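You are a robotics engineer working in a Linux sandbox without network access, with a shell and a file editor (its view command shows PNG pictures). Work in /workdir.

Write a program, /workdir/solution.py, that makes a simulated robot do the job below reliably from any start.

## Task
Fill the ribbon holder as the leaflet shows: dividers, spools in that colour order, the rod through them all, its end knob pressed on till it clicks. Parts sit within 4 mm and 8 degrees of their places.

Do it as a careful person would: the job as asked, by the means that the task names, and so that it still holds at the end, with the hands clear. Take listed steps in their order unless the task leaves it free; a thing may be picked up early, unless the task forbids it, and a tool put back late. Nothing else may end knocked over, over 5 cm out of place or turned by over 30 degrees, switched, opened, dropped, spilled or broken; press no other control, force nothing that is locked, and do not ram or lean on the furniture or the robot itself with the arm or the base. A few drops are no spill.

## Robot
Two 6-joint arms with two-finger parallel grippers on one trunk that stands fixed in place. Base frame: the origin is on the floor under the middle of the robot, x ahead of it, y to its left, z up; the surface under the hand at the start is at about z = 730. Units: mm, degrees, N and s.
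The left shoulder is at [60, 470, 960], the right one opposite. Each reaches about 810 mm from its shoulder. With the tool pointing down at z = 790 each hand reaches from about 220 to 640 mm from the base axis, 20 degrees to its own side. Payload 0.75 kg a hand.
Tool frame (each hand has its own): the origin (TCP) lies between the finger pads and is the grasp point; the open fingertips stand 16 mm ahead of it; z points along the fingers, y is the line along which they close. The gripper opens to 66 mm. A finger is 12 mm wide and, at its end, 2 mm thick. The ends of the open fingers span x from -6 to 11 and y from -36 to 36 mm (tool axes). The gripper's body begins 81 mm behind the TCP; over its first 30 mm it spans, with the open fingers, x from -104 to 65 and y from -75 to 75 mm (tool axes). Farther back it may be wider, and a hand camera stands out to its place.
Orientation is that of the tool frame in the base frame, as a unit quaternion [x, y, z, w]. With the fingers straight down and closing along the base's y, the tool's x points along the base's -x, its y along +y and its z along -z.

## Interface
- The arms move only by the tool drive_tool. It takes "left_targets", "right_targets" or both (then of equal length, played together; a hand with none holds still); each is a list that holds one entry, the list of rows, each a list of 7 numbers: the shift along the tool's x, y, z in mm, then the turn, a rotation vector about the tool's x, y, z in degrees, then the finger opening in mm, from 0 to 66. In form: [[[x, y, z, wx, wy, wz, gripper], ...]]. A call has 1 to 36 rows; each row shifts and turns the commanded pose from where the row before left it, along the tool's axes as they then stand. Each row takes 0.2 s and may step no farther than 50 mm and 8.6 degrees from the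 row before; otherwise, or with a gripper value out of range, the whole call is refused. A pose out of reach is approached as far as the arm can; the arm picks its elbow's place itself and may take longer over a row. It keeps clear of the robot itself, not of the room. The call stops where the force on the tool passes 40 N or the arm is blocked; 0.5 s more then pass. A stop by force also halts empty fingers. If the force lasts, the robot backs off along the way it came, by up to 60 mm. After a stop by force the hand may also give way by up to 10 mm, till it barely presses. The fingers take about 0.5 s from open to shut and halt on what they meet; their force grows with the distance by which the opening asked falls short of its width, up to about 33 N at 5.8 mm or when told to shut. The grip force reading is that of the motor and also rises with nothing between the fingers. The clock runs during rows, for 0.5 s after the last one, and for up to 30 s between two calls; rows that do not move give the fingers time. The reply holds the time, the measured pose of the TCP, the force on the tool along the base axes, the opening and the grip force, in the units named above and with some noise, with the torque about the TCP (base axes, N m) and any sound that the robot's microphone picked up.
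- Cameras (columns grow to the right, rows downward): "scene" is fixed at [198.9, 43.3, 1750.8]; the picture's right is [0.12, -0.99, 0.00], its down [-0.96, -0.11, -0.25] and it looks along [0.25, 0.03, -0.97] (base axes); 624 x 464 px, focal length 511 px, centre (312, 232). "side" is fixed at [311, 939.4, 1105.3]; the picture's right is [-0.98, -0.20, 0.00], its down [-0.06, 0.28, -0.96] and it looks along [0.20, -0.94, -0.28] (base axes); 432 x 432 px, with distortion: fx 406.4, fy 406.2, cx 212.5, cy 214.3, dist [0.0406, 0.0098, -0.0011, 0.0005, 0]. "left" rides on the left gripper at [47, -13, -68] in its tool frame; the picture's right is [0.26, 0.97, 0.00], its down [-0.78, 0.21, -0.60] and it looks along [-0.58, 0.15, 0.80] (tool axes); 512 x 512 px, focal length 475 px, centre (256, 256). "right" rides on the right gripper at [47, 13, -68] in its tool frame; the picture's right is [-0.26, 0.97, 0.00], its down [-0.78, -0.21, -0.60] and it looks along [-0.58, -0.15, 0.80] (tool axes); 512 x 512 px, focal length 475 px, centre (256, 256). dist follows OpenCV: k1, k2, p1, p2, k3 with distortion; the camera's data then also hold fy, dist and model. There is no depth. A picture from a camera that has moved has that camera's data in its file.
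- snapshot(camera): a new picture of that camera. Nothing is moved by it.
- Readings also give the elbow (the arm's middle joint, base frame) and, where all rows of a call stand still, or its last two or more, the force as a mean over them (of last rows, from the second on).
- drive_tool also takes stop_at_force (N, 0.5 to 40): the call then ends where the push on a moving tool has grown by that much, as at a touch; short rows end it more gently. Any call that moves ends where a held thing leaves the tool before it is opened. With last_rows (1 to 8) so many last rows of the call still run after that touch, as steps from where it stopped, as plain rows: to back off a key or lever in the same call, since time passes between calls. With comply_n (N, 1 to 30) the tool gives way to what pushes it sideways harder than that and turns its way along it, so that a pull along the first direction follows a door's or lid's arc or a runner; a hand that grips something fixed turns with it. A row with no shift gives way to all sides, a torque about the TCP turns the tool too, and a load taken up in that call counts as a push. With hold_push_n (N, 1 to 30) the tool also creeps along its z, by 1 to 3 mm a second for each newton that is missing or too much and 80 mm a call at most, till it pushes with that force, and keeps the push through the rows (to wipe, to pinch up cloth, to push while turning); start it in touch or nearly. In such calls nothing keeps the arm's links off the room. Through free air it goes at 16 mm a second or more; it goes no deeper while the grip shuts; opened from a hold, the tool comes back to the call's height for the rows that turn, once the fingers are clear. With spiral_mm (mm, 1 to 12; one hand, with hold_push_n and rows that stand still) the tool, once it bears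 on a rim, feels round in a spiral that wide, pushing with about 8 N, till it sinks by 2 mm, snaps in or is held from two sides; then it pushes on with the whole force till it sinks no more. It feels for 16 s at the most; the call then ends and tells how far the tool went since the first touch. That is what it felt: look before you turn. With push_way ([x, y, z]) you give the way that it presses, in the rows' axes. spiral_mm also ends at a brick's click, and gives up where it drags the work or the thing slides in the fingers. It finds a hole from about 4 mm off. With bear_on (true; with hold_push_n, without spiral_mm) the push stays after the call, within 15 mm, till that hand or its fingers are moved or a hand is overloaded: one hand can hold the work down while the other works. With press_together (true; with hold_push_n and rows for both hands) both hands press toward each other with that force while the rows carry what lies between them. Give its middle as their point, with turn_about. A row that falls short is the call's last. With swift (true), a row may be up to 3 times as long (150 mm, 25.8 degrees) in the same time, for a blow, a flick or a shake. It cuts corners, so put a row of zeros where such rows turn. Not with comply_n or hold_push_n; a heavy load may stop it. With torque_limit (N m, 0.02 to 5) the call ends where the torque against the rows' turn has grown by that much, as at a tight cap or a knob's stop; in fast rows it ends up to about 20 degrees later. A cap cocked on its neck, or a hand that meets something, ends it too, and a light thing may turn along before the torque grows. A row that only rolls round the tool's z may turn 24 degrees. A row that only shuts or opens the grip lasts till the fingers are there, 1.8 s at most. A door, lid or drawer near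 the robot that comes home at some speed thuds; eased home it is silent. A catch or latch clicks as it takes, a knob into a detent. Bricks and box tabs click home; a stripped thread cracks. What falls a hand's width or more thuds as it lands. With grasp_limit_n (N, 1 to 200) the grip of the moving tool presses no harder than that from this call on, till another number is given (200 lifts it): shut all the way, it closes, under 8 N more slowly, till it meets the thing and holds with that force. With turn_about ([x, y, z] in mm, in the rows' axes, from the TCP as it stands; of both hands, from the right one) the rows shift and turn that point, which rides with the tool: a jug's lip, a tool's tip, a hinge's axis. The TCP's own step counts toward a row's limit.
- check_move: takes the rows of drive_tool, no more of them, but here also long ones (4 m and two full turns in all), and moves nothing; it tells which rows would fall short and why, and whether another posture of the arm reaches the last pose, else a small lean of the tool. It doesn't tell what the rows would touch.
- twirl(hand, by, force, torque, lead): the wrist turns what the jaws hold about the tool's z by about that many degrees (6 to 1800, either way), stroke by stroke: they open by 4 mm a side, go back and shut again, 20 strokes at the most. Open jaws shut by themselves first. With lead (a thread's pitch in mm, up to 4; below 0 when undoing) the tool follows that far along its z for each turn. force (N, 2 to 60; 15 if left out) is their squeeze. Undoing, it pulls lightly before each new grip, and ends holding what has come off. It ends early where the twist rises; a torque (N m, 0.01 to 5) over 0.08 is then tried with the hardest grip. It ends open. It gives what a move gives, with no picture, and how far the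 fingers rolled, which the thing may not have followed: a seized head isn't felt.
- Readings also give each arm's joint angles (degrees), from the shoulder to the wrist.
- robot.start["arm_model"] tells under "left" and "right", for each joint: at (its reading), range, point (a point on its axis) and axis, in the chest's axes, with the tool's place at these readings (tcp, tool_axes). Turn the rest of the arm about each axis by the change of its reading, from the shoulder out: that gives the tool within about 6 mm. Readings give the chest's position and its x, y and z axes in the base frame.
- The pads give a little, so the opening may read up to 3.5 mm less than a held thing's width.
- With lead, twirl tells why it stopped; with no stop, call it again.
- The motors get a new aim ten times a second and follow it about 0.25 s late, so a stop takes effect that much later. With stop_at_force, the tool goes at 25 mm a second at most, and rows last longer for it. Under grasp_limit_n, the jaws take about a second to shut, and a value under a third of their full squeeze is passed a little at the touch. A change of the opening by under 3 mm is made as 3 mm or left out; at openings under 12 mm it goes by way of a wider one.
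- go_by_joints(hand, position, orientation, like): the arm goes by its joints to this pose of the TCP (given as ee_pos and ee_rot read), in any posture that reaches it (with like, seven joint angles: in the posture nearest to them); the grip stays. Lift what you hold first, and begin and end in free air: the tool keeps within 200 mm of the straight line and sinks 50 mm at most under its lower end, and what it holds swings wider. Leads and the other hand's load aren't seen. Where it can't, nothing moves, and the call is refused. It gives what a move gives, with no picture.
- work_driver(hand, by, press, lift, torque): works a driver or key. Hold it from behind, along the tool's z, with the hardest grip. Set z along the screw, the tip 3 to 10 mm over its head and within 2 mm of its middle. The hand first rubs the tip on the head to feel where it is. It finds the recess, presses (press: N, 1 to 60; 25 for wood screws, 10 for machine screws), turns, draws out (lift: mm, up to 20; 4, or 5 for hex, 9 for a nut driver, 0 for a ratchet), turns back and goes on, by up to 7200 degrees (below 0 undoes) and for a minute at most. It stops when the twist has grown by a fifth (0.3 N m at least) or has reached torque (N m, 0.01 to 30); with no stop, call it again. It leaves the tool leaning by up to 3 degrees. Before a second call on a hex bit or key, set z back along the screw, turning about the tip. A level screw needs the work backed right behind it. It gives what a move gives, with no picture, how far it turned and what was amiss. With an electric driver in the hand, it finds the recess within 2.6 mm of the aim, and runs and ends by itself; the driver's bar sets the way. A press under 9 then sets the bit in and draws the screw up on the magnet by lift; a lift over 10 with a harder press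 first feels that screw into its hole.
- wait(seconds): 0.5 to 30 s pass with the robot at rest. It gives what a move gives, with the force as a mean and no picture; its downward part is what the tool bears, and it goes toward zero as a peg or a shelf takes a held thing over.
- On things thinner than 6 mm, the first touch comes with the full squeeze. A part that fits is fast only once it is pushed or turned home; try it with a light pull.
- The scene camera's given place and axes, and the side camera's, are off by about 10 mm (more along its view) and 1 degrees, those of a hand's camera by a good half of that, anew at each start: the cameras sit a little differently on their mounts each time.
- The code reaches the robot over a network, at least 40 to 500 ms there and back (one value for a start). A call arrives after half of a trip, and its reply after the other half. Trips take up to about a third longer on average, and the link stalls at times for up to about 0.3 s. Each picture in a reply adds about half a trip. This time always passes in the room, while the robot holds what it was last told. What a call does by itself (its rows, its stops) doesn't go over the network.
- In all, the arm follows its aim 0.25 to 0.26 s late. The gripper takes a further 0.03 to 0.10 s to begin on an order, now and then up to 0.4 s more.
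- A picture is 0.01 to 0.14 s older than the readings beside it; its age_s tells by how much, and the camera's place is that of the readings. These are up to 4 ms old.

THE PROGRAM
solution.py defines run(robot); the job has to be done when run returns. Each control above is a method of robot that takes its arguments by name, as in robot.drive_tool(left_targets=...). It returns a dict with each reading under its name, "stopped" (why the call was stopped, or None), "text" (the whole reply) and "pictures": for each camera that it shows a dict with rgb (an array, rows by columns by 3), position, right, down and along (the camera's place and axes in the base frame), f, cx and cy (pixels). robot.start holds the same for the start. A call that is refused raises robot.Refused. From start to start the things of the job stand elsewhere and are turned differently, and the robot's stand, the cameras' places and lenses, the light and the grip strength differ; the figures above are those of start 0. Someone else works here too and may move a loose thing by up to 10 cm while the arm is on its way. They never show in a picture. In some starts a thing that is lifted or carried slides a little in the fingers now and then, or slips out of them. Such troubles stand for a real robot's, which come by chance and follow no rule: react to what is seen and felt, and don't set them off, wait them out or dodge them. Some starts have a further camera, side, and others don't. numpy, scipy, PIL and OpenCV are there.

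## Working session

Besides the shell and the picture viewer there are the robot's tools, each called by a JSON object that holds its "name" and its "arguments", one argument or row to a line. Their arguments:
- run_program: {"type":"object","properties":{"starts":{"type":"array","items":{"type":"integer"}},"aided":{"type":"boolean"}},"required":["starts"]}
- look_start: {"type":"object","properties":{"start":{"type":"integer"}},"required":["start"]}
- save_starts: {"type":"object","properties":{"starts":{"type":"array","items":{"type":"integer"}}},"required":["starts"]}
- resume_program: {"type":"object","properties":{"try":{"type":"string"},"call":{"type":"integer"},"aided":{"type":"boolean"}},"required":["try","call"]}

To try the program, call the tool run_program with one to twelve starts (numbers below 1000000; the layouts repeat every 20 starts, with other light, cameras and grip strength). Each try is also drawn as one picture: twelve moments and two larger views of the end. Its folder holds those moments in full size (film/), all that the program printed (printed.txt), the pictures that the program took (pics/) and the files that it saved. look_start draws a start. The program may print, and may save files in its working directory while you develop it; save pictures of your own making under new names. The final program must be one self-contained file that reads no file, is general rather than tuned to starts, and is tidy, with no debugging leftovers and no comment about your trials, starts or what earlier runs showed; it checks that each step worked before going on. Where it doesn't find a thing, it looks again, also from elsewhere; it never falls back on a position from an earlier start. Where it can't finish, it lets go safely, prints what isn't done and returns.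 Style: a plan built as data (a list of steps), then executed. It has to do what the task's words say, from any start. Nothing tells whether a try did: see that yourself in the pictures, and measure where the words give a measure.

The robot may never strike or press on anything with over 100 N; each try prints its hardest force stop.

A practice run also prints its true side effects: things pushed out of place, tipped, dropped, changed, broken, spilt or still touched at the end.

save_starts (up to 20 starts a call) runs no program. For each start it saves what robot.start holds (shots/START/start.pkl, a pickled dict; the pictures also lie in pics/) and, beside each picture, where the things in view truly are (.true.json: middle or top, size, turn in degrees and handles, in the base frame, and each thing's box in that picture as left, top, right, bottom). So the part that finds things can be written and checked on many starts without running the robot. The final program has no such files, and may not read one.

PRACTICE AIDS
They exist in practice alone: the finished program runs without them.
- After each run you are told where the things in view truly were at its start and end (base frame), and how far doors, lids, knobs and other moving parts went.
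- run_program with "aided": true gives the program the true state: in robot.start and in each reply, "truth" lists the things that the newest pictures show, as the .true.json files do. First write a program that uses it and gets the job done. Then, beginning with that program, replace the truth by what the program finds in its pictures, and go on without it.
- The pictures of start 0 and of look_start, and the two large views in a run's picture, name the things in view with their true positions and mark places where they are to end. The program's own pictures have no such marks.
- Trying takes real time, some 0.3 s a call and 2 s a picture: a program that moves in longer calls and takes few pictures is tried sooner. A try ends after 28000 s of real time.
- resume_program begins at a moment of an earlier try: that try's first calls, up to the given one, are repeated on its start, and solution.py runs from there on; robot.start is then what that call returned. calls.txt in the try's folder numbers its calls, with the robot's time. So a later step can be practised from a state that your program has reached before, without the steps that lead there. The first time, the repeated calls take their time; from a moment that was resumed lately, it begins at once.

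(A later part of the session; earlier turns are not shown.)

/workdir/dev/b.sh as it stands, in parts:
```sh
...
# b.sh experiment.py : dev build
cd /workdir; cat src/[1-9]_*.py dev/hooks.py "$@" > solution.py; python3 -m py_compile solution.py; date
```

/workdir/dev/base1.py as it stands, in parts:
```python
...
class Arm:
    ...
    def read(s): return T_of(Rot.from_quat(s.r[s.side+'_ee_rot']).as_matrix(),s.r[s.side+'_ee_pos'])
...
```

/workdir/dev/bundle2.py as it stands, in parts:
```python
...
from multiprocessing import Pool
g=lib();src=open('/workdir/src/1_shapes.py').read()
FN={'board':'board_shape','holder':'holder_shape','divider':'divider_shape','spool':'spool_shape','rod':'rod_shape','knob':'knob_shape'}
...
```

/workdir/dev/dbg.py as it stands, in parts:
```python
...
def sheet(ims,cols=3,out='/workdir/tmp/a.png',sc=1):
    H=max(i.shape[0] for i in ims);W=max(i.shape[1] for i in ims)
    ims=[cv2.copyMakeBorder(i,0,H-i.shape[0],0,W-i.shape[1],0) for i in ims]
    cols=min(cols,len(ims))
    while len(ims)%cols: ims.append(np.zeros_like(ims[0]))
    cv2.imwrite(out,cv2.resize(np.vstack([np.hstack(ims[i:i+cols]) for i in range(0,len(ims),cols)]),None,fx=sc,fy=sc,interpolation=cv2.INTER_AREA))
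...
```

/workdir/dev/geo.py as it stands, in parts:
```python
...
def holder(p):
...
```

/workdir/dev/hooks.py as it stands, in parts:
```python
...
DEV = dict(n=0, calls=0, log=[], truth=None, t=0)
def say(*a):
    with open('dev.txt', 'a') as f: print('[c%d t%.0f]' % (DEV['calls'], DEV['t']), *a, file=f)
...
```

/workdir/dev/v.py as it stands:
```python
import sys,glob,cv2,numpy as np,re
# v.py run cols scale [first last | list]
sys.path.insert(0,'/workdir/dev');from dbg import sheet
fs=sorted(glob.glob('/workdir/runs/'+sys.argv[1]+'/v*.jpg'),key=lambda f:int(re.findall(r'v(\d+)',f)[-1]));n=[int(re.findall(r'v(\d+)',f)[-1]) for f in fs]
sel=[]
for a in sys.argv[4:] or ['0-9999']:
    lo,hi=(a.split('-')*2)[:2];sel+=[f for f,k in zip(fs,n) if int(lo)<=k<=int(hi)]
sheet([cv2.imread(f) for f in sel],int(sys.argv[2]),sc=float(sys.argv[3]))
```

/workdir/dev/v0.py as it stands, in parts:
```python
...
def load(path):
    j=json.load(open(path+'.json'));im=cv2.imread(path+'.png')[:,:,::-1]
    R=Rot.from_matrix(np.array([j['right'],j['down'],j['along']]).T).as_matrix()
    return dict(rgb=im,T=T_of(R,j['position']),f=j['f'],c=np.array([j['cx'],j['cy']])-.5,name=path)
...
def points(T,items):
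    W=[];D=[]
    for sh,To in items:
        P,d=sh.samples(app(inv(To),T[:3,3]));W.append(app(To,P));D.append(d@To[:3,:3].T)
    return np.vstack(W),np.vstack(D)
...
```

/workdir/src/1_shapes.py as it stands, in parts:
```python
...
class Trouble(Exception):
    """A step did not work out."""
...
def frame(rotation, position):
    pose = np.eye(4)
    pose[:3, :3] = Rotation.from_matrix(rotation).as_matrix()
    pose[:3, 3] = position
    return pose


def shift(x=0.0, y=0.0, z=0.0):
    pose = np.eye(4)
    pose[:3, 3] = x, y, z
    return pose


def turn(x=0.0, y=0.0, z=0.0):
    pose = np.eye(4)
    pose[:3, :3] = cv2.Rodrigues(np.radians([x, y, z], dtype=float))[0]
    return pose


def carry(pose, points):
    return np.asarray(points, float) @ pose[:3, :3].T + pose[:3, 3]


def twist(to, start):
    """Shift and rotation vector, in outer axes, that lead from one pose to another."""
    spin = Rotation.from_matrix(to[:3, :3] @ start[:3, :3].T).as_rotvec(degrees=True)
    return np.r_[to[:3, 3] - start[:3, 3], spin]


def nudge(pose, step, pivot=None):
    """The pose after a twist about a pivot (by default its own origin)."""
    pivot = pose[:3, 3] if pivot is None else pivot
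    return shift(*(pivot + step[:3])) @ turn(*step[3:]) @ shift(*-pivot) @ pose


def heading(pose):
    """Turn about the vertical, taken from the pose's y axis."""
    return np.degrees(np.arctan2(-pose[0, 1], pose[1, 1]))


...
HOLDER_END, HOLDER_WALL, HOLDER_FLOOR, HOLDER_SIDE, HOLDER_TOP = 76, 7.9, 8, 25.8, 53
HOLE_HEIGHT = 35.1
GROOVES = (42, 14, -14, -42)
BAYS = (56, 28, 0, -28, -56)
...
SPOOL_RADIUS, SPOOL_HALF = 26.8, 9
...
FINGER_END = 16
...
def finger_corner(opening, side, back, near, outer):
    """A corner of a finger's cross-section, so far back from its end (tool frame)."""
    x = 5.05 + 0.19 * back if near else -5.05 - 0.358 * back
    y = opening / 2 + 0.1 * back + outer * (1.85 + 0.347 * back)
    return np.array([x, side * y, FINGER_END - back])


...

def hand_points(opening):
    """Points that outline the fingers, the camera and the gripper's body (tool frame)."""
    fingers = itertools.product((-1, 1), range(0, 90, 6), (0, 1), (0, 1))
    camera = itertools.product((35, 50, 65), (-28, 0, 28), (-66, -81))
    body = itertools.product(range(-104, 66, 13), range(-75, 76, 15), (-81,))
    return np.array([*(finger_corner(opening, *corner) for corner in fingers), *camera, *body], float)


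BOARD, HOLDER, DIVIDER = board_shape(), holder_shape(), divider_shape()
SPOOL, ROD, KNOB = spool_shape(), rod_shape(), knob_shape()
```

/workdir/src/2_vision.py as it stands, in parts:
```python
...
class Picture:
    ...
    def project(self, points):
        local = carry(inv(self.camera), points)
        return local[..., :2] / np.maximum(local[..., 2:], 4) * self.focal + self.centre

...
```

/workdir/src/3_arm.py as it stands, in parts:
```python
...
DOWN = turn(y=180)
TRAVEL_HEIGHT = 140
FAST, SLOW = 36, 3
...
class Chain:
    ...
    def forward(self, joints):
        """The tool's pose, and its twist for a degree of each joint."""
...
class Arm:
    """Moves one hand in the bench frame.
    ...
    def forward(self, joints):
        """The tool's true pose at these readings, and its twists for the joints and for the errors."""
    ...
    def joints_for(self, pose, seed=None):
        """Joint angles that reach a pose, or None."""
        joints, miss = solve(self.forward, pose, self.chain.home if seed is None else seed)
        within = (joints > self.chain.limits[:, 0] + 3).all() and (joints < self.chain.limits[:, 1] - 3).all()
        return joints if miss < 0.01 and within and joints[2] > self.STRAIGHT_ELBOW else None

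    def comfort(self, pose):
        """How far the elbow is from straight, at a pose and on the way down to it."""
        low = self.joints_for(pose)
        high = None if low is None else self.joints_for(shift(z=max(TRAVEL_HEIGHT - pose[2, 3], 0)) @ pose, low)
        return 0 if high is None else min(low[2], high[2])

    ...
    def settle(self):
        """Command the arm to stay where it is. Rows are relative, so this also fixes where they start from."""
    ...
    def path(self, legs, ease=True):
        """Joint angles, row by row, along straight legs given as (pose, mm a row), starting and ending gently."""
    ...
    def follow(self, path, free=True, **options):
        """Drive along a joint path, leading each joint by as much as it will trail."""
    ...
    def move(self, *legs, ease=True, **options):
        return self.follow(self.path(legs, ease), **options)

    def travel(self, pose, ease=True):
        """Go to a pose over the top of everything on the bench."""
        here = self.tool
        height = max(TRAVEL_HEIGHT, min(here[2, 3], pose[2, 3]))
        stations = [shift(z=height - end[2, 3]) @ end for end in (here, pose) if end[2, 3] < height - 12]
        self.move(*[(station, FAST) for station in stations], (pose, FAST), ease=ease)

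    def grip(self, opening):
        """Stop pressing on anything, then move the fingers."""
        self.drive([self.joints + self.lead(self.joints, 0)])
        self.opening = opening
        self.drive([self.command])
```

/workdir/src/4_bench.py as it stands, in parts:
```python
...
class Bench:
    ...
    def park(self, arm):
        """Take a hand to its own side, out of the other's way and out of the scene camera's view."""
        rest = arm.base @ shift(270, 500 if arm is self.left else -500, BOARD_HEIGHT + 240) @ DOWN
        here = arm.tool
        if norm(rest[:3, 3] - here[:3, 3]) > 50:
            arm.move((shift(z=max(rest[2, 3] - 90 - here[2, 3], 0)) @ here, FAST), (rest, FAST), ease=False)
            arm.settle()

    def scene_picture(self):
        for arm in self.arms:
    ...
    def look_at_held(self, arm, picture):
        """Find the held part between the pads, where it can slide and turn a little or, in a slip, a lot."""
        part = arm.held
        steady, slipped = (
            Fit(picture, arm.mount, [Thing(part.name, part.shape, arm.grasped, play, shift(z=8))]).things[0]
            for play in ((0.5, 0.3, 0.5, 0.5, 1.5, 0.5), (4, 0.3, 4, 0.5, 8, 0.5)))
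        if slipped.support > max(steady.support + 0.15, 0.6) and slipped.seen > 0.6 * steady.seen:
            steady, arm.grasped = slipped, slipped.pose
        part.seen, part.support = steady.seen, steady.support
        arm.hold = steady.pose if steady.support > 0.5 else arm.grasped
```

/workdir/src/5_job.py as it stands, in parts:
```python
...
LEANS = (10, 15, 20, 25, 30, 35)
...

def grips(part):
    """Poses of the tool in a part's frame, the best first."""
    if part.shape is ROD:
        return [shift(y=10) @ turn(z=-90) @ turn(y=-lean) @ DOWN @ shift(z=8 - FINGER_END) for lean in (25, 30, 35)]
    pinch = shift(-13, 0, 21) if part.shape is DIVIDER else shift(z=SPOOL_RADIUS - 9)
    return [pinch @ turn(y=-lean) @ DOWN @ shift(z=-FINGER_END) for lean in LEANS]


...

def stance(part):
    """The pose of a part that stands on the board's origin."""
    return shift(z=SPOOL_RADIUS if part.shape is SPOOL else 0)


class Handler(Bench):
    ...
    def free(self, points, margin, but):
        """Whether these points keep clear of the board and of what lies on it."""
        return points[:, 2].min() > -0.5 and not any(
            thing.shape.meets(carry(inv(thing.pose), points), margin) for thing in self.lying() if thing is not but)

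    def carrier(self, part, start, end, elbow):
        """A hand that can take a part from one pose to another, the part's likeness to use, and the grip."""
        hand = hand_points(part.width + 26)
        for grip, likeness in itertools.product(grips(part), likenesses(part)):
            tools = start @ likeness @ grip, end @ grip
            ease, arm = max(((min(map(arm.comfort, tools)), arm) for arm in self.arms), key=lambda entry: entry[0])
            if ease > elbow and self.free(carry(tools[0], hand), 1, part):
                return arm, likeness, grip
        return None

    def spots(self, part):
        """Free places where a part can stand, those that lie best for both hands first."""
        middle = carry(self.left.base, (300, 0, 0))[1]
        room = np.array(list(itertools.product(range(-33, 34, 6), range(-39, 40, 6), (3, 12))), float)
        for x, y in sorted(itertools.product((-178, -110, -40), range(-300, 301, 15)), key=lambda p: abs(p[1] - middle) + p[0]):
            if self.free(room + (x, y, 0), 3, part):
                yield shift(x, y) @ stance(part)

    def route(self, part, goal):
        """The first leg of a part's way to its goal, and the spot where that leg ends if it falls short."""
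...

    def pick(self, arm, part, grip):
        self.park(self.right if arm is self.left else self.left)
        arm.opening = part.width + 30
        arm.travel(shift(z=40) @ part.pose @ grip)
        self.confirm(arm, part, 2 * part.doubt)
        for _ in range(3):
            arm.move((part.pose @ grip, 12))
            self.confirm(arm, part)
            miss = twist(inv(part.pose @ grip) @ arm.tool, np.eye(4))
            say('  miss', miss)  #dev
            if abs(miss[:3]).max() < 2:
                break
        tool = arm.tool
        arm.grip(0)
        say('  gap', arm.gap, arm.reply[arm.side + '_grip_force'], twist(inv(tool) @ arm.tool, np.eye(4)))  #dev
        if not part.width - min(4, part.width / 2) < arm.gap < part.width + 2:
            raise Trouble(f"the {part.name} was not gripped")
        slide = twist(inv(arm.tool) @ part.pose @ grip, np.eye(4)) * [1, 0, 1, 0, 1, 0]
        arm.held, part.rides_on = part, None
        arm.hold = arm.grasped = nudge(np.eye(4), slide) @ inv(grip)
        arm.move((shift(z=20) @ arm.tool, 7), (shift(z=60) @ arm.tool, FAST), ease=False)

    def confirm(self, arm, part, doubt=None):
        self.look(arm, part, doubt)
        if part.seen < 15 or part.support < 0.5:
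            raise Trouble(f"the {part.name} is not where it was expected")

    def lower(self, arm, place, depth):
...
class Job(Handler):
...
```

```bash
cd /workdir; grep -vE "look" runs/016_start3/dev.txt | cut -c1-230; grep look runs/016_start3/dev.txt | cut -c1-220 | head -12; python3 dev/v.py 016_start3 4 0.75 235-252 262 274 286 292
```

```text
[c235 t361] RESUMED 015_start3/cp_spools.pkl
[c237 t363] route rod left lean 25 None
[c243 t376]   miss [-0.6 -0.6 -0.8  0.1 -0.1  0. ]
[c245 t378]   gap 20.3 30.6 [-0.5  0.4  0.3 -0.   0.  -0.1]
[c252 t389]   FEED 165.4 [0. 0.] [ -4.2 168.8   0.8   0.2   0.2   1.1] tip [-1.1  2.8  0.1] [-3.6  1.3  2. ] holder [ 1.2 -7.  -1. ] hold [ 0.1  0.   0.2 -0.1  0.3 -0.3]
[c254 t391]   FEED 159.8 [0. 0.] [ -0.  160.8   0.2   0.   -0.2  -0.3] tip [-0.8 -5.2  0.1] [-4.8  2.3  3.1] holder [ 1.5 -7.5 -0.7] hold [ 0.1  0.   0.2 -0.2  0.4 -0.3]
[c256 t392]   FEED 151.8 [0. 0.] [ -0.3 151.9   0.    0.   -0.1  -0.2] tip [ -0.9 -14.1  -0.1] [-5.   2.9  1.5] holder [ 1.3 -7.2 -0.8] hold [ 0.1  0.   0.2 -0.1  0.5 -0.3]
[c258 t394]   FEED 142.9 [0. 0.] [  0.1 142.7   0.8  -0.   -0.1  -0.2] tip [ -0.6 -23.3   0.8] [-4.7  1.1  1.1] holder [ 1.4 -6.5 -0.9] hold [ 0.1  0.   0.2 -0.1  0.4 -0.3]
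[c260 t396]   FEED 133.7 [0. 0.] [  0.1 134.7   1.2   0.2  -0.   -0.3] tip [ -0.7 -31.3   0.6] [-4.1  1.9  2. ] holder [ 1.5 -6.2 -0.8] hold [ 0.1 -0.   0.1 -0.1  0.6 -0.3]
[c262 t398]   FEED 125.7 [0. 0.] [  0.1 124.3   1.2   0.   -0.   -0.2] tip [ -0.4 -41.7   1.1] [-3.1  1.5  1.1] holder [ 1.7 -5.5 -0.7] hold [ 0.1 -0.   0.2 -0.1  0.6 -0.2]
[c264 t400]   FEED 115.3 [0. 0.] [  0.3 116.5  -0.1   0.1  -0.   -0.3] tip [ -0.6 -49.5  -0.5] [-4.6  1.9  2. ] holder [ 1.8 -5.4 -0.5] hold [ 0.1  0.   0.2 -0.1  0.8 -0.3]
[c266 t402]   FEED 107.5 [0. 0.] [  0.4 108.2   0.7  -0.1   0.   -0.3] tip [ -0.4 -57.8   0.9] [-5.1  2.6  2.8] holder [ 1.8 -5.2 -0.5] hold [ 0.1 -0.   0.2 -0.1  0.8 -0.2]
[c268 t404]   FEED 99.2 [0. 0.] [  0.1 100.4   0.9  -0.    0.1  -0.3] tip [ -0.8 -65.6   1. ] [-4.8  2.5  2.5] holder [ 1.8 -4.6 -0.4] hold [ 0.1 -0.   0.2 -0.1  0.9 -0.2]
[c270 t406]   FEED 91.4 [0. 0.] [-0.1 91.8  1.  -0.1 -0.  -0.4] tip [ -1.2 -74.2   1.2] [-4.3  2.5  2.3] holder [ 1.6 -4.  -0.2] hold [ 0.1 -0.   0.3 -0.1  0.8 -0.2]
[c272 t408]   FEED 82.8 [0. 0.] [-1.2 83.2  1.2 -0.1 -0.   0. ] tip [ -1.2 -82.8   1.4] [-5.4  2.8  1.4] holder [ 1.1 -3.6 -0.6] hold [ 0.1 -0.   0.3 -0.1  0.8 -0.2]
[c274 t410]   FEED 74.2 [0. 0.] [-0.3 74.6  1.1  0.2 -0.2 -0.2] tip [ -0.8 -91.4   0.7] [-4.8  2.7  2.4] holder [ 0.9 -3.6 -0.4] hold [ 0.2 -0.   0.3 -0.1  1.1 -0.2]
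[c276 t412]   FEED 65.6 [0. 0.] [-0.9 65.5  0.4 -0.5 -0.1 -0.1] tip [  -1.3 -100.5    1.8] [-5.   3.5  1.9] holder [ 0.5 -3.7 -0.6] hold [ 0.2 -0.1  0.3 -0.1  0.8 -0.2]
[c278 t414]   FEED 56.5 [0. 0.] [ 0.8 57.9  1.1 -0.3 -0.1 -0.2] tip [   0.3 -108.1    2. ] [-6.7  2.4  0.6] holder [ 0.7 -3.5 -0.7] hold [ 0.2 -0.1  0.3 -0.1  0.7 -0.2]
[c280 t416]   FEED 48.9 [0. 0.] [-0.1 49.2  0.5  0.1  0.  -0.5] tip [  -1.7 -116.8    0.2] [-5.3  3.4  2.5] holder [ 0.9 -3.4 -0.5] hold [ 0.2 -0.   0.3 -0.1  0.9 -0.1]
[c282 t418]   FEED 40.2 [0. 0.] [ 0.8 40.3  0.9 -0.9  0.1 -0.3] tip [   0.  -125.7    3.4] [-4.5  3.2  1.2] holder [ 0.8 -2.8 -0.6] hold [0. 0. 0. 0. 0. 0.]
[c284 t420]   FEED 31.3 [0. 0.] [-0.1 31.1  1.4 -0.  -0.2 -0.1] tip [  -0.5 -134.9    1.6] [-4.2  2.8  2. ] holder [ 0.9 -2.9 -0.6] hold [0. 0. 0. 0. 0. 0.]
[c286 t421]   FEED 22.1 [0. 0.] [ 0.9 21.7  0.7 -0.3 -0.4 -0.1] tip [   0.5 -144.3    1.6] [-5.7  4.8  2. ] holder [ 1.3 -2.5 -0.5] hold [0. 0. 0. 0. 0. 0.]
[c288 t423]   FEED 12.7 [0. 0.] [ 0.1 13.6  1.  -0.3 -0.4 -0.2] tip [  -0.4 -152.4    1.8] [-6.4  4.7  1.7] holder [ 2.2 -3.5 -0.4] hold [0. 0. 0. 0. 0. 0.]
[c290 t425]   FEED 4.6 [0. 0.] [ 0.8  3.8  0.9  0.1 -0.3 -0.4] tip [  -0.4 -162.2    0.5] [-5.9  4.3  1.3] holder [ 2.4 -3.2 -0.3] hold [0. 0. 0. 0. 0. 0.]
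[c292 t427]   FEED -1.0 [0. 0.] [ 0.9  1.3  0.7  0.2 -0.2 -0.5] tip [  -0.5 -164.7    0.1] [-7.7  5.1  2.4] holder [ 2.7 -3.6 -0.2] hold [0. 0. 0. 0. 0. 0.]
[c292 t427] CHECKPOINT rod
[c241 t374]   look l n763 sup0.82 dtool [ 0.2  4.5  1.6  0.1 -0.2  0.2] board:252/0.93 holder:113/0.73 d1:13/0.54 d2:13/0.59 d3:11/0.64 red:55/0.69 orange:53/0.77 yellow:45/0.73 green:53/0.78 purple:45/0.82 rod:83/0.95 k
[c243 t376]   look l n528 sup0.80 dtool [-0.6  1.1  0.4  0.   0.  -0. ] board:231/0.85 holder:108/0.65 d1:11/0.55 d2:13/0.69 d3:13/0.85 d4:12/0.72 orange:17/0.88 yellow:13/0.92 green:19/0.95 purple:13/0.77 rod:55/0.91 kn
[c248 t384]   look l n424 sup0.71 dtool [ 0.8  0.2 -0.3 -0.1  0.1 -0.2] board:51/0.90 holder:64/0.79 red:83/0.53 orange:61/0.75 yellow:62/0.68 green:49/0.56 purple:45/0.81 HELD 41/0.93 [ 0.1  0.   0.2 -0.1  0.1 -0.3]
[c250 t386]   look l n393 sup0.66 dtool [ 0.2 -0.3  0.  -0.  -0.2 -0.2] board:33/1.00 holder:74/0.59 red:85/0.64 orange:53/0.66 yellow:47/0.62 green:47/0.81 purple:40/0.48 HELD 41/0.87 [ 0.  -0.   0.  -0.   0.2 -0.1]
[c252 t389]   look l n420 sup0.71 dtool [ 0.1  0.6 -0.1 -0.   0.1 -0.2] board:33/0.91 holder:73/0.82 red:90/0.69 orange:62/0.52 yellow:54/0.65 green:48/0.81 purple:46/0.70 HELD 41/0.95 [-0.  0. -0.  0.  0.  0.]
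[c254 t391]   look l n428 sup0.70 dtool [ 0.1  0.6 -0.3 -0.1 -0.1 -0.2] board:32/0.75 holder:74/0.86 red:93/0.71 orange:59/0.72 yellow:57/0.59 green:50/0.73 purple:48/0.44 HELD 41/0.91 [ 0.  -0.   0.  -0.   0.1 -0. ]
[c256 t392]   look l n419 sup0.72 dtool [ 0.   0.6 -0.  -0.1 -0.1 -0.1] board:26/0.77 holder:72/0.86 red:96/0.66 orange:56/0.73 yellow:57/0.54 green:47/0.80 purple:50/0.75 HELD 41/0.88 [-0.   0.  -0.   0.   0.1  0. ]
[c258 t394]   look l n412 sup0.76 dtool [ 0.1  0.1 -0.1  0.1  0.1  0. ] board:28/0.79 holder:70/0.93 red:90/0.82 orange:56/0.62 yellow:60/0.51 green:49/0.81 purple:50/0.76 HELD 41/0.98 [-0.  -0.  -0.   0.  -0.1  0. ]
[c260 t396]   look l n424 sup0.77 dtool [ 0.1  0.4  0.1  0.  -0.   0. ] board:28/0.82 holder:72/0.93 red:92/0.84 orange:62/0.71 yellow:60/0.67 green:52/0.71 purple:51/0.69 HELD 40/0.95 [-0.  -0.  -0.   0.   0.2  0. ]
[c262 t398]   look l n424 sup0.77 dtool [-0.2  0.3  0.3  0.1 -0.2 -0. ] board:25/0.88 holder:71/0.93 red:94/0.79 orange:65/0.78 yellow:60/0.55 green:51/0.80 purple:51/0.66 HELD 40/0.93 [ 0.  -0.   0.1  0.   0.   0. ]
[c264 t400]   look l n420 sup0.71 dtool [-0.1  0.8 -0.2 -0.  -0.1 -0.1] board:21/0.95 holder:72/0.90 red:96/0.83 orange:71/0.66 yellow:55/0.36 green:49/0.78 purple:49/0.48 HELD 40/0.94 [ 0.   0.   0.  -0.   0.2 -0. ]
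[c266 t402]   look l n448 sup0.74 dtool [-0.1  0.4 -0.1 -0.1  0.  -0. ] board:21/0.86 holder:75/0.90 red:97/0.84 orange:74/0.65 yellow:66/0.61 green:53/0.79 purple:57/0.54 HELD 40/0.88 [-0.  -0.  -0.1  0.  -0.   0. ]
```

View /workdir/tmp/a.png

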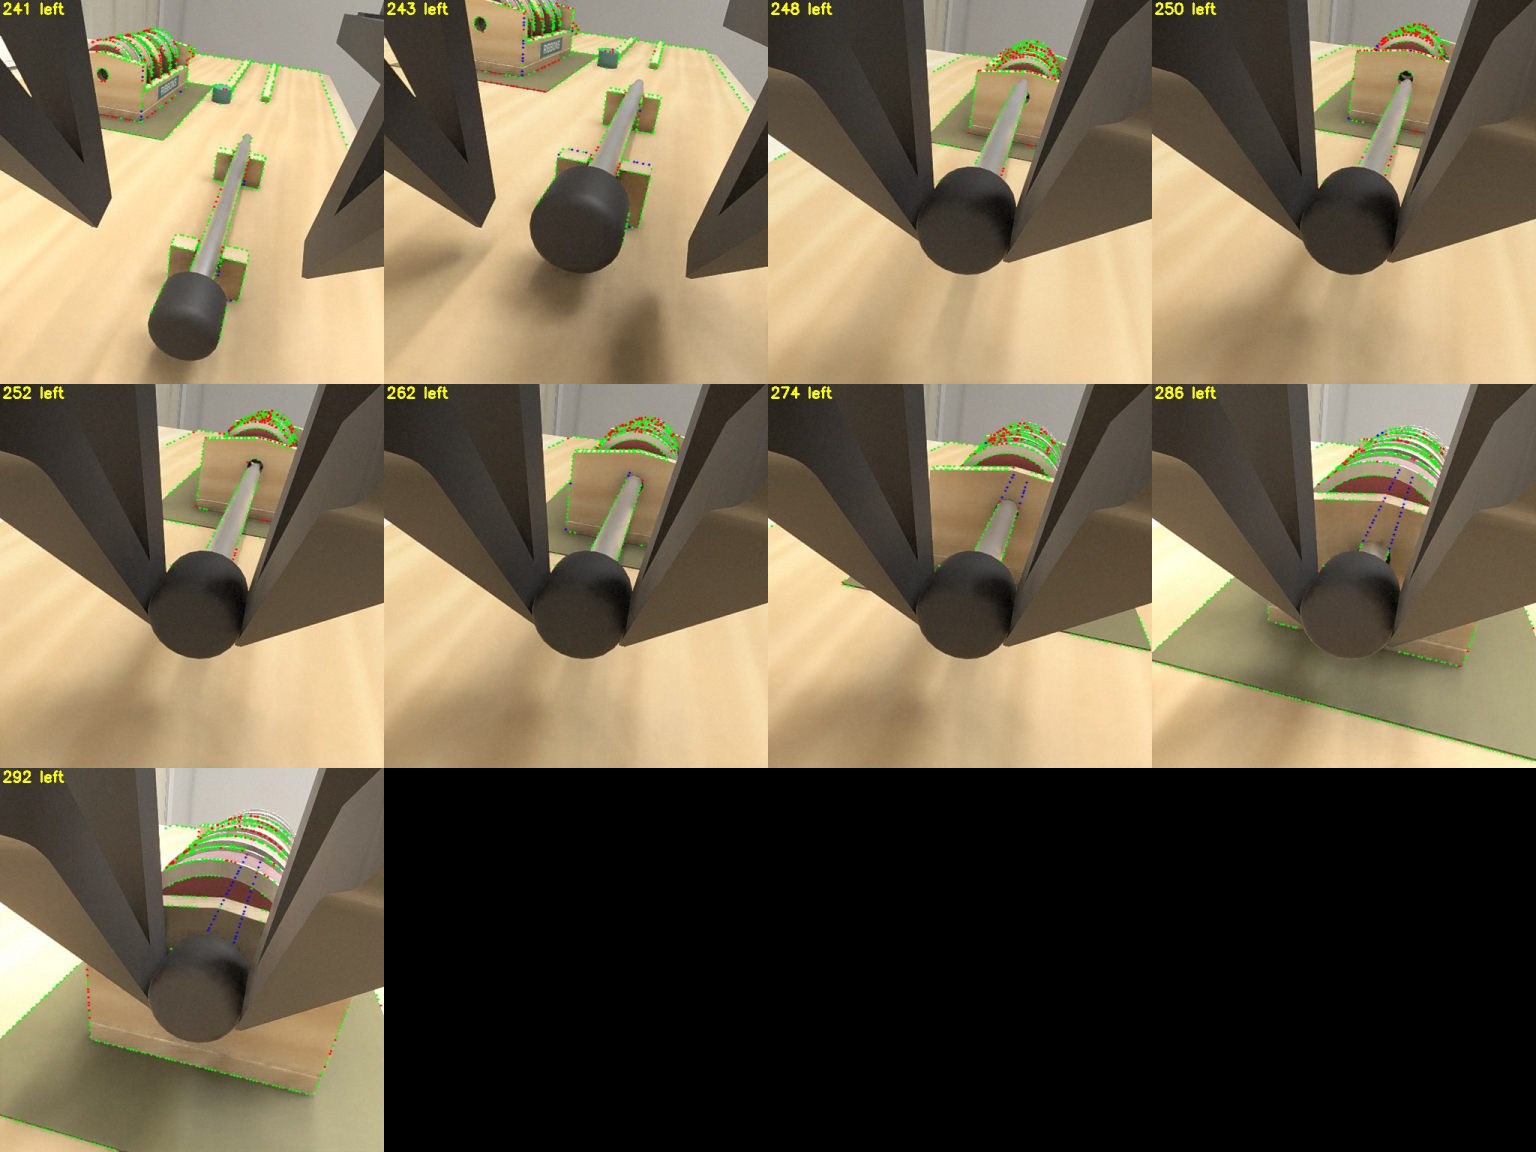

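```bash
cd /workdir; python3 - <<'E'
s=open('src/5_job.py').read()
a=s.index('def grips(part)');b=s.index('def stance(')
s=s[:a]+'''def grips(part, tipped=False):
    """Poses of the tool in a part's frame, the best first. A part that is to be tipped over needs a slant."""
    if part.shape is KNOB:
        pinch, leans, beyond = shift(z=10.5), (-35,) if tipped else LEANS, 6.5
    elif part.shape is ROD:
        pinch, leans, beyond = shift(y=10) @ turn(z=-90), (25, 30, 35), 8
    else:
        pinch, leans, beyond = shift(-13, 0, 21) if part.shape is DIVIDER else shift(z=SPOOL_RADIUS - 9), LEANS, 0
    return [pinch @ turn(y=-lean) @ DOWN @ shift(z=beyond - FINGER_END) for lean in leans]


def likenesses(part):
    """Turns of a standing part that leave it looking the same."""
    step = {KNOB: 20, ROD: 360}.get(part.shape, 180)
    return [turn(z=angle) for angle in sorted(range(180 // step * step, -180, -step), key=abs)]


'''+s[b:]
s=s.replace("itertools.product(grips(part), likenesses(part))","itertools.product(grips(part, end[2, 2] < 0.5), likenesses(part))")
a=s.index('    def pick(self');b=s.index('    def confirm(')
s=s[:a]+'''    def pick(self, arm, part, grip):
        self.park(self.right if arm is self.left else self.left)
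        self.grasp(arm, part, grip, shift(z=40))
        part.rides_on = None
        arm.move((shift(z=20) @ arm.tool, 7), (shift(z=60) @ arm.tool, FAST), ease=False)

    def grasp(self, arm, part, grip, approach):
        arm.opening = part.width + 30
        arm.travel(approach @ part.pose @ grip)
        self.confirm(arm, part, 2 * part.doubt)
        for _ in range(3):
            arm.move((part.pose @ grip, 12))
            self.confirm(arm, part)
            miss = twist(inv(part.pose @ grip) @ arm.tool, np.eye(4))
            say('  miss', miss)  #dev
            if abs(miss[:3]).max() < 2:
                break
        tool = arm.tool  #dev
        arm.grip(0)
        say('  gap', arm.gap, arm.reply[arm.side + '_grip_force'], twist(inv(tool) @ arm.tool, np.eye(4)))  #dev
        if not part.width - min(4, part.width / 2) < arm.gap < part.width + 2:
            raise Trouble(f"the {part.name} was not gripped")
        slide = twist(inv(arm.tool) @ part.pose @ grip, np.eye(4)) * [1, 0, 1, 0, 1, 0]
        arm.held = part
        arm.hold = arm.grasped = nudge(np.eye(4), slide) @ inv(grip)

'''+s[b:]
open('src/5_job.py','w').write(s)
s=open('src/3_arm.py').read()
s=s.replace("return 0 if high is None else min(low[2], high[2])","return 0 if high is None or abs(low[5]) > 140 else min(low[2], high[2])")
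open('src/3_arm.py','w').write(s)
s=open('src/4_bench.py').read()
s=s.replace("        arm.hold = steady.pose if steady.support > 0.5 else arm.grasped\n","        if steady.support > 0.6:\n            arm.hold = steady.pose\n")
open('src/4_bench.py','w').write(s)
s=open('dev/hooks.py').read()
s+='''
_drive = Arm.drive
def drive(self, commands, **o):
    r = _drive(self, commands, **o)
    with open('joints.txt', 'a') as f: print(DEV['calls'], int(self.side == 'left'), *np.r_[self.command, self.joints, self.force, self.reply[self.side + '_torque'], self.chain.forward(self.joints)[1].ravel()].round(4), file=f)
    return r
Arm.drive = drive
'''
open('dev/hooks.py','w').write(s)
E
cat > dev/plan2.py <<'E'
import sys;sys.path.insert(0,'/workdir/dev');from reach import *
KS=shift(0,-76,36)@frame(np.array([[0,0,1],[-1,0,0],[0,-1,0.]]).T,(0,0,0))
for n in range(20):
    T=[t for f in glob.glob('/workdir/shots/%d/pics/*.true.json'%n) for t in json.load(open(f))] if 0 else None
    T=[]
    for f in glob.glob('/workdir/shots/%d/pics/*.true.json'%n):
        d=json.load(open(f));T+=d if isinstance(d,list) else d.get('things',[])
    h=[t for t in T if t['name']=='ribbon holder'][0]['centre'];k=[t for t in T if t['name']=='end knob']
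    if not k: print(n,'no knob');continue
    k=k[0]['centre']
    r=R();r.start=pickle.load(open('/workdir/shots/%d/start.pkl'%n,'rb'));b=Job(r)
    for a in b.arms: a.base=shift(-h[0],-h[1],-739)
    for p,goal in [(d,shift(0,y,8)) for d,y in zip(b.dividers,GROOVES)]+[(s,shift(0,y,34.5)) for s,y in zip(b.spools.values(),BAYS)]+[(b.rod,shift(0,76,35))]: p.pose=goal
    p=b.knob;p.pose=shift(k[0]-h[0],k[1]-h[1]);out=[];t=time.time()
    for _ in range(3):
        try: (a,l,gr),spot=b.route(p,KS)
        except Trouble as e: out.append(str(e));break
        out.append('%s lean %.0f az %.0f %s'%(a.side[0],np.degrees(np.arccos(-gr[2,2])),heading(l),a.joints_for(p.pose@l@gr).round()))
        if spot is None: break
        p.pose=spot;out.append(str(spot[:2,3]))
    print(n,h[:2],k[0]-h[0],k[1]-h[1],*out,'press',b.right.joints_for(KS@grips(p,True)[0]).round(),'%.1fs'%(time.time()-t))
E
timeout 550 python3 dev/plan2.py
```

```text
0 [490.0, 122.0] -144.0 11.0 r lean 35 az -80 [ 58.  64.  48.  33.  45. 119.] press [  38.   61.   62.   71.   43. -102.] 1.2s
1 [440.0, 172.0] -115.0 59.0 l lean 10 az -0 [ 46.  23. 125. -17.  26.  61.] [-178. -165.] r lean 35 az -20 [54. 56. 66. 35. 73. 59.] press [  45.   60.   63.   74.   37. -100.] 1.9s
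2 [490.0, 122.0] -83.0 -37.0 r lean 35 az -100 [ 53.  58.  62.  30.  32. 132.] press [  38.   61.   61.   71.   43. -102.] 0.6s
3 [440.0, 22.0] -86.0 -41.0 r lean 35 az -100 [ 51.  40. 100.  64.  18.  93.] press [  32.   46.   95.   87.   44. -129.] 0.6sTraceback (most recent call last):
  File "/workdir/dev/plan2.py", line 21, in <module>
    print(n,h[:2],k[0]-h[0],k[1]-h[1],*out,'press',b.right.joints_for(KS@grips(p,True)[0]).round(),'%.1fs'%(time.time()-t))
                                                   ^^^^^^^^^^^^^^^^^^^^^^^^^^^^^^^^^^^^^^^^^^^^^
AttributeError: 'NoneType' object has no attribute 'round'
```

```bash
cd /workdir; ls runs/015_start4/film runs/016_start3/film shots/0/pics; python3 - <<'E'
import cv2,glob,sys;sys.path.insert(0,'/workdir/dev');from dbg import *
g=lib()
ims=[]
for n in (0,3,5,7):
    st=pickle.load(open('/workdir/shots/%d/start.pkl'%n,'rb'))
    for cam in ('scene','side'):
        if cam not in st['pictures']: continue
        p=g['Picture'](st['pictures'][cam])
        for side in (('right',) if cam=='scene' else ('left',)):
            T=g['frame'](g['Rotation'].from_quat(st[side+'_ee_rot']).as_matrix(),st[side+'_ee_pos'])
            px=p.project(g['carry'](T,g['hand_points'](66)))
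            c=p.project(g['carry'](T,[(-20,0,-81)]))[0].astype(int)
            im=(255*(p.rgb[:,:,::-1]/255)**.5).astype(np.uint8);im=cv2.resize(im,None,fx=2,fy=2,interpolation=cv2.INTER_CUBIC)
            for q in px: cv2.circle(im,tuple((q*2).astype(int)),1,(0,0,255),-1)
            im=cv2.copyMakeBorder(im,200,200,200,200,0);ims.append(im[2*c[1]:2*c[1]+400,2*c[0]:2*c[0]+400])
sheet([i for i in ims if i.size],4)
E
```

```text
runs/015_start4/film:
00_0s.png
01_24s.png
02_48s.png
03_78s.png
04_102s.png
05_128s.png
06_165s.png
07_211s.png
08_263s.png
09_344s.png
10_430s.png
11_526s.png

runs/016_start3/film:
00_0s.png
01_29s.png
02_48s.png
03_72s.png
04_98s.png
05_125s.png
06_148s.png
07_186s.png
08_232s.png
09_294s.png
10_348s.png
11_427s.png

shots/0/pics:
000_left.json
000_left.png
000_left.true.json
000_right.json
000_right.png
000_right.true.json
000_scene.json
000_scene.png
000_scene.true.json
000_side.json
000_side.png
000_side.true.json
```

View /workdir/tmp/a.png

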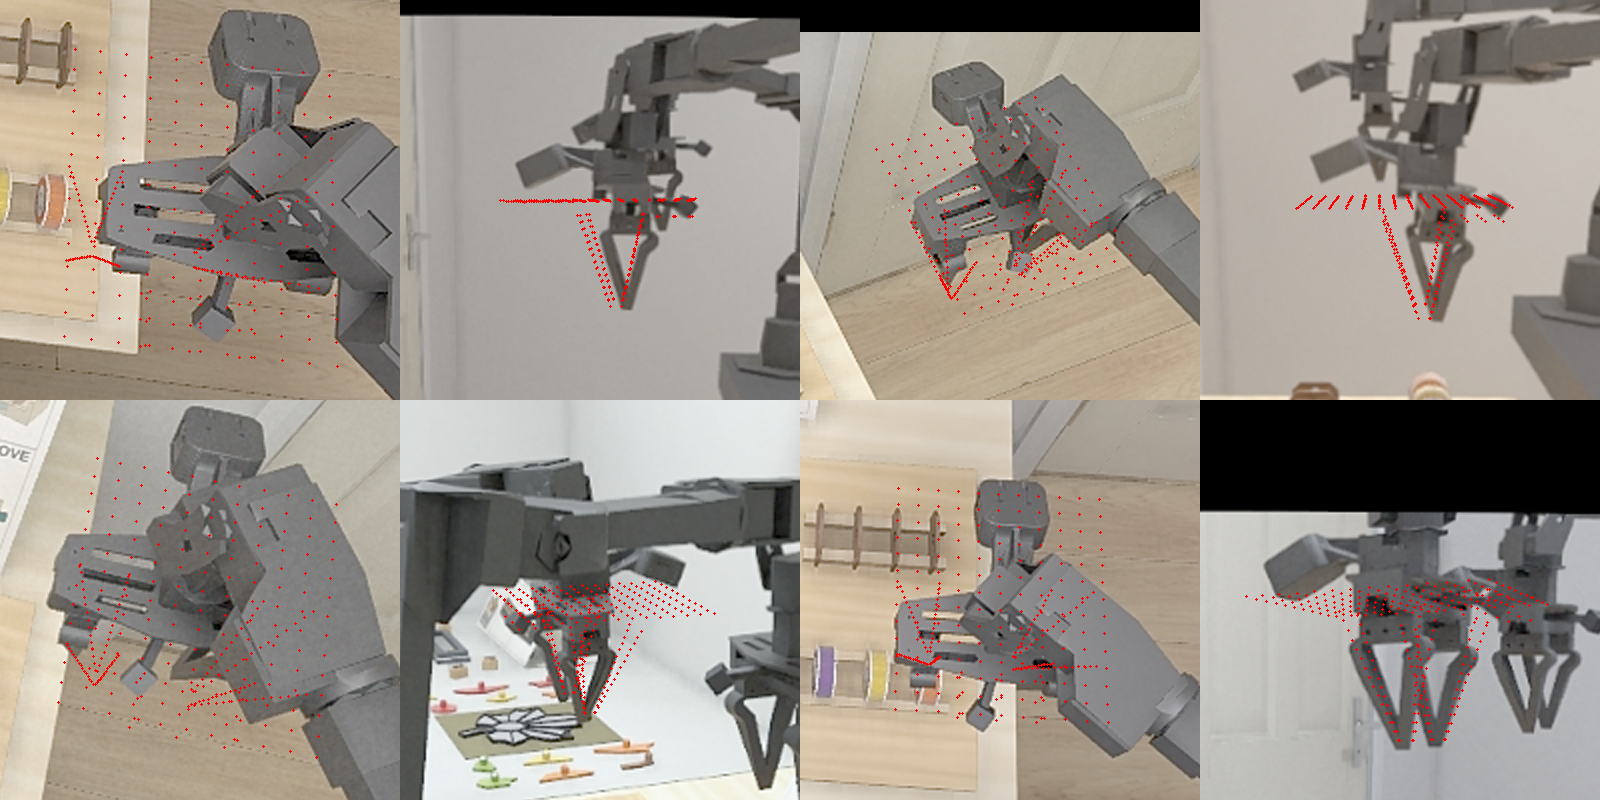

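```bash
cd /workdir; python3 - <<'E'
s=open('src/1_shapes.py').read()
a=s.index('def hand_points');b=s.index('BOARD, HOLDER, DIVIDER =')
s=s[:a]+'''def hand_points(opening):
    """Points that outline the fingers, their slide and what stands out on both sides of it (tool frame)."""
    fingers = itertools.product((-1, 1), range(0, 67, 6), (0, 1), (0, 1))
    slide = itertools.product(range(-33, 34, 11), range(-75, 76, 15), (-78, -110))
    camera = itertools.product((40, 52, 65), range(-28, 29, 14), (-64, -84))
    housing = itertools.product(range(-104, -40, 12), range(-24, 25, 12), (-88, -125))
    return np.array([*(finger_corner(opening, *corner) for corner in fingers), *slide, *camera, *housing], float)


'''+s[b:]
open('src/1_shapes.py','w').write(s)
s=open('src/3_arm.py').read()
s=s.replace('''        """How far the elbow is from straight, at a pose and on the way down to it."""''','''        """How far elbow and wrist are from straight, at a pose and on the way down to it."""''')
s=s.replace("return 0 if high is None or abs(low[5]) > 140 else min(low[2], high[2])","return 0 if high is None or abs(low[5]) > 160 else min(low[2], high[2], 2.5 * low[4], 2.5 * high[4])")
a=s.index('    def travel(');b=s.index('    def grip(')
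s=s[:a]+'''    def travel(self, pose, ease=True):
        """Go to a pose over the top of everything on the bench; a big turn is made by the joints, higher up."""
        here = self.tool
        swing = norm(twist(pose, here)[3:]) > 50
        height = max(TRAVEL_HEIGHT + 30 * swing, min(here[2, 3], pose[2, 3]))
        stations = [shift(z=max(height - end[2, 3], 0)) @ end for end in (here, pose)]
        if swing:
            rise, joints = self.path([(stations[0], FAST)], False), self.joints_for(stations[1])
            if joints is None:
                raise Trouble(f"the {self.side} hand does not reach that far")
            shares = (1 - np.cos(np.linspace(0, np.pi, int(abs(joints - rise[-1]).max() / 4) + 3)[1:, None])) / 2
            self.follow(np.vstack([rise, rise[-1] + shares * (joints - rise[-1])]))
            stations = []
        stations = [station for station, end in zip(stations, (here, pose)) if end[2, 3] < height - 12]
        self.move(*[(station, FAST) for station in stations], (pose, FAST), ease=ease)

'''+s[b:]
open('src/3_arm.py','w').write(s)
s=open('src/4_bench.py').read()
a=s.index("        here = arm.tool\n        if norm(rest");b=s.index("            arm.settle()\n\n    def scene")
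s=s[:a]+'''        if norm(rest[:3, 3] - arm.tool[:3, 3]) > 50:
            arm.travel(rest, ease=False)
'''+s[b:]
open('src/4_bench.py','w').write(s)
s=open('src/5_job.py').read()
a=s.index("        for grip, likeness in itertools.product(grips");b=s.index("    def spots(")
s=s[:a]+'''        for grip in grips(part, end[2, 2] < 0.5):
            options = []
            for arm in self.arms:
                there = arm.comfort(end @ grip)
                for likeness in likenesses(part) if there > elbow else ():
                    tool = start @ likeness @ grip
                    ease = min(there, arm.comfort(tool)) if self.free(carry(tool, hand), 2, part) else 0
                    if ease > elbow:
                        options.append((min(ease, 70) - 0.2 * norm(twist(end @ grip, tool)[3:]), arm, likeness, grip))
            if options:
                return max(options, key=lambda option: option[0])[1:]
        return None

'''+s[b:]
s=s.replace('''    step = {KNOB: 20, ROD: 360}.get(part.shape, 180)
    return [turn(z=angle) for angle in sorted(range(180 // step * step, -180, -step), key=abs)]''','''    return [turn(z=angle) for angle in range(0, 360, {KNOB: 20, ROD: 360}.get(part.shape, 180))]''')
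s=s.replace("return points[:, 2].min() > -0.5 and","return points[:, 2].min() > margin - 1 and")
s+='''
    def knob_seat(self):
        """The knob's place in the holder, spun about the rod so that the right hand reaches it best."""
        seats = [shift(0, -HOLDER_END, HOLE_HEIGHT) @ turn(x=90) @ turn(z=90 + spin) for spin in (0, 10, 20, 30)]
        grip = grips(self.knob, True)[0]
        return max(seats, key=lambda seat: min(self.right.comfort(self.holder.pose @ seat @ grip), 70))
'''
open('src/5_job.py','w').write(s)
s=open('dev/plan2.py').read()
s=s.replace("p=b.knob;","KS=b.holder.pose@b.knob_seat();p=b.knob;")
open('dev/plan2.py','w').write(s)
E
timeout 550 python3 dev/plan2.py
```

```text
0 [490.0, 122.0] -144.0 11.0 r lean 35 az -100 [ 61.  59.  59.  22.  30. 146.] press [  41.   56.   74.   92.   30. -138.] 0.2s
1 [440.0, 172.0] -115.0 59.0 l lean 10 az 20 [ 47.  25. 123. -19.  30.  83.] [-178. -165.] r lean 35 az 160 [ 80.  54.  70. -38.  68. -62.] press [  47.   57.   69.   83.   29. -117.] 1.5s
2 [490.0, 122.0] -83.0 -37.0 r lean 35 az -100 [ 53.  58.  62.  30.  32. 132.] press [  41.   56.   74.   92.   30. -138.] 0.2s
3 [440.0, 22.0] -86.0 -41.0 r lean 35 az 160 [ 70.  54.  71. -40.  62. -69.] press [  32.   46.   95.   87.   44. -129.] 0.1s
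4 [540.0, 122.0] -108.0 50.0 l lean 10 az -0 [ 42.  38.  96. -10.  40.  49.] [-178. -120.] r lean 35 az 180 [ 69.  50.  78. -46.  48. -81.] press [  39.   61.   64.   92.   28. -145.] 1.5s
5 [440.0, 122.0] -56.0 -108.0 r lean 35 az 180 [ 67.  54.  70. -44.  50. -86.] press [  41.   54.   77.   82.   38. -113.] 0.1s
6 [490.0, 72.0] -140.0 -25.0 r lean 35 az 180 [ 72.  57.  63. -41.  55. -85.] press [  33.   55.   73.   76.   45. -112.] 0.2s
7 [490.0, 122.0] -116.0 24.0 r lean 35 az -100 [ 60.  66.  46.  19.  37. 147.] press [  41.   56.   74.   92.   30. -138.] 0.4s
8 [440.0, 122.0] -76.0 41.0 l lean 10 az -0 [ 49.  32. 107. -13.  35.  59.] [-178. -120.] r lean 35 az 160 [ 80.  53.  72. -38.  67. -61.] press [  41.   54.   77.   82.   38. -113.] 1.1s
9 [440.0, 172.0] -107.0 63.0 l lean 10 az 20 [ 46.  25. 122. -18.  30.  82.] [-178. -165.] r lean 35 az 160 [ 80.  54.  70. -38.  68. -62.] press [  47.   57.   69.   83.   29. -117.] 1.5s
10 [440.0, -28.0] -92.0 -38.0 r lean 35 az 140 [ 68.  53.  73. -35.  71. -55.] press [  26.   43.  102.   87.   48. -135.] 0.1s
11 [490.0, 72.0] -74.0 38.0 l lean 10 az -0 [ 48.  42.  86. -10.  46.  55.] [-178.  -75.] r lean 35 az 160 [ 75.  54.  70. -39.  65. -66.] press [  33.   55.   73.   76.   45. -112.] 1.0s
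12 [490.0, 172.0] -88.0 104.0 l lean 10 az -0 [ 32.  27. 118. -12.  27.  42.] [-178. -165.] r lean 35 az 160 [ 75.  56.  66. -38.  67. -67.] press [  45.   62.   60.   81.   27. -122.] 1.4s
13 [440.0, 172.0] -139.0 8.0 r lean 35 az -100 [ 68.  65.  47.  13.  34. 159.] press [  47.   57.   69.   83.   29. -117.] 0.4s
14 [440.0, 22.0] -120.0 -1.0 r lean 35 az 180 [ 74.  51.  76. -45.  52. -78.] press [  32.   46.   95.   87.   44. -129.] 0.2s
15 [440.0, 172.0] -83.0 -6.0 l lean 10 az -0 [ 49.  31. 108. -13.  34.  60.] [-178. -165.] r lean 35 az 160 [ 80.  54.  70. -38.  68. -62.] press [  47.   57.   69.   83.   29. -117.] 1.1s
16 [540.0, 122.0] -86.0 -30.0 r lean 35 az -100 [ 50.  66.  44.  26.  41. 135.] press [  39.   61.   64.   92.   28. -145.] 0.3s
17 [490.0, 122.0] -62.0 16.0 l lean 10 az -0 [ 45.  41.  90. -10.  43.  52.] [-178. -120.] r lean 35 az 180 [ 74.  48.  83. -47.  49. -74.] press [  41.   56.   74.   92.   30. -138.] 0.8s
18 [440.0, 172.0] -80.0 21.0 l lean 10 az -0 [ 46.  29. 113. -14.  32.  58.] [-178. -165.] r lean 35 az 160 [ 80.  54.  70. -38.  68. -61.] press [  47.   57.   69.   83.   29. -117.] 1.2s
19 [440.0, 172.0] -143.0 -5.0 r lean 35 az -100 [ 67.  61.  54.  14.  31. 157.] press [  47.   57.   69.   83.   29. -117.] 0.2s
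```

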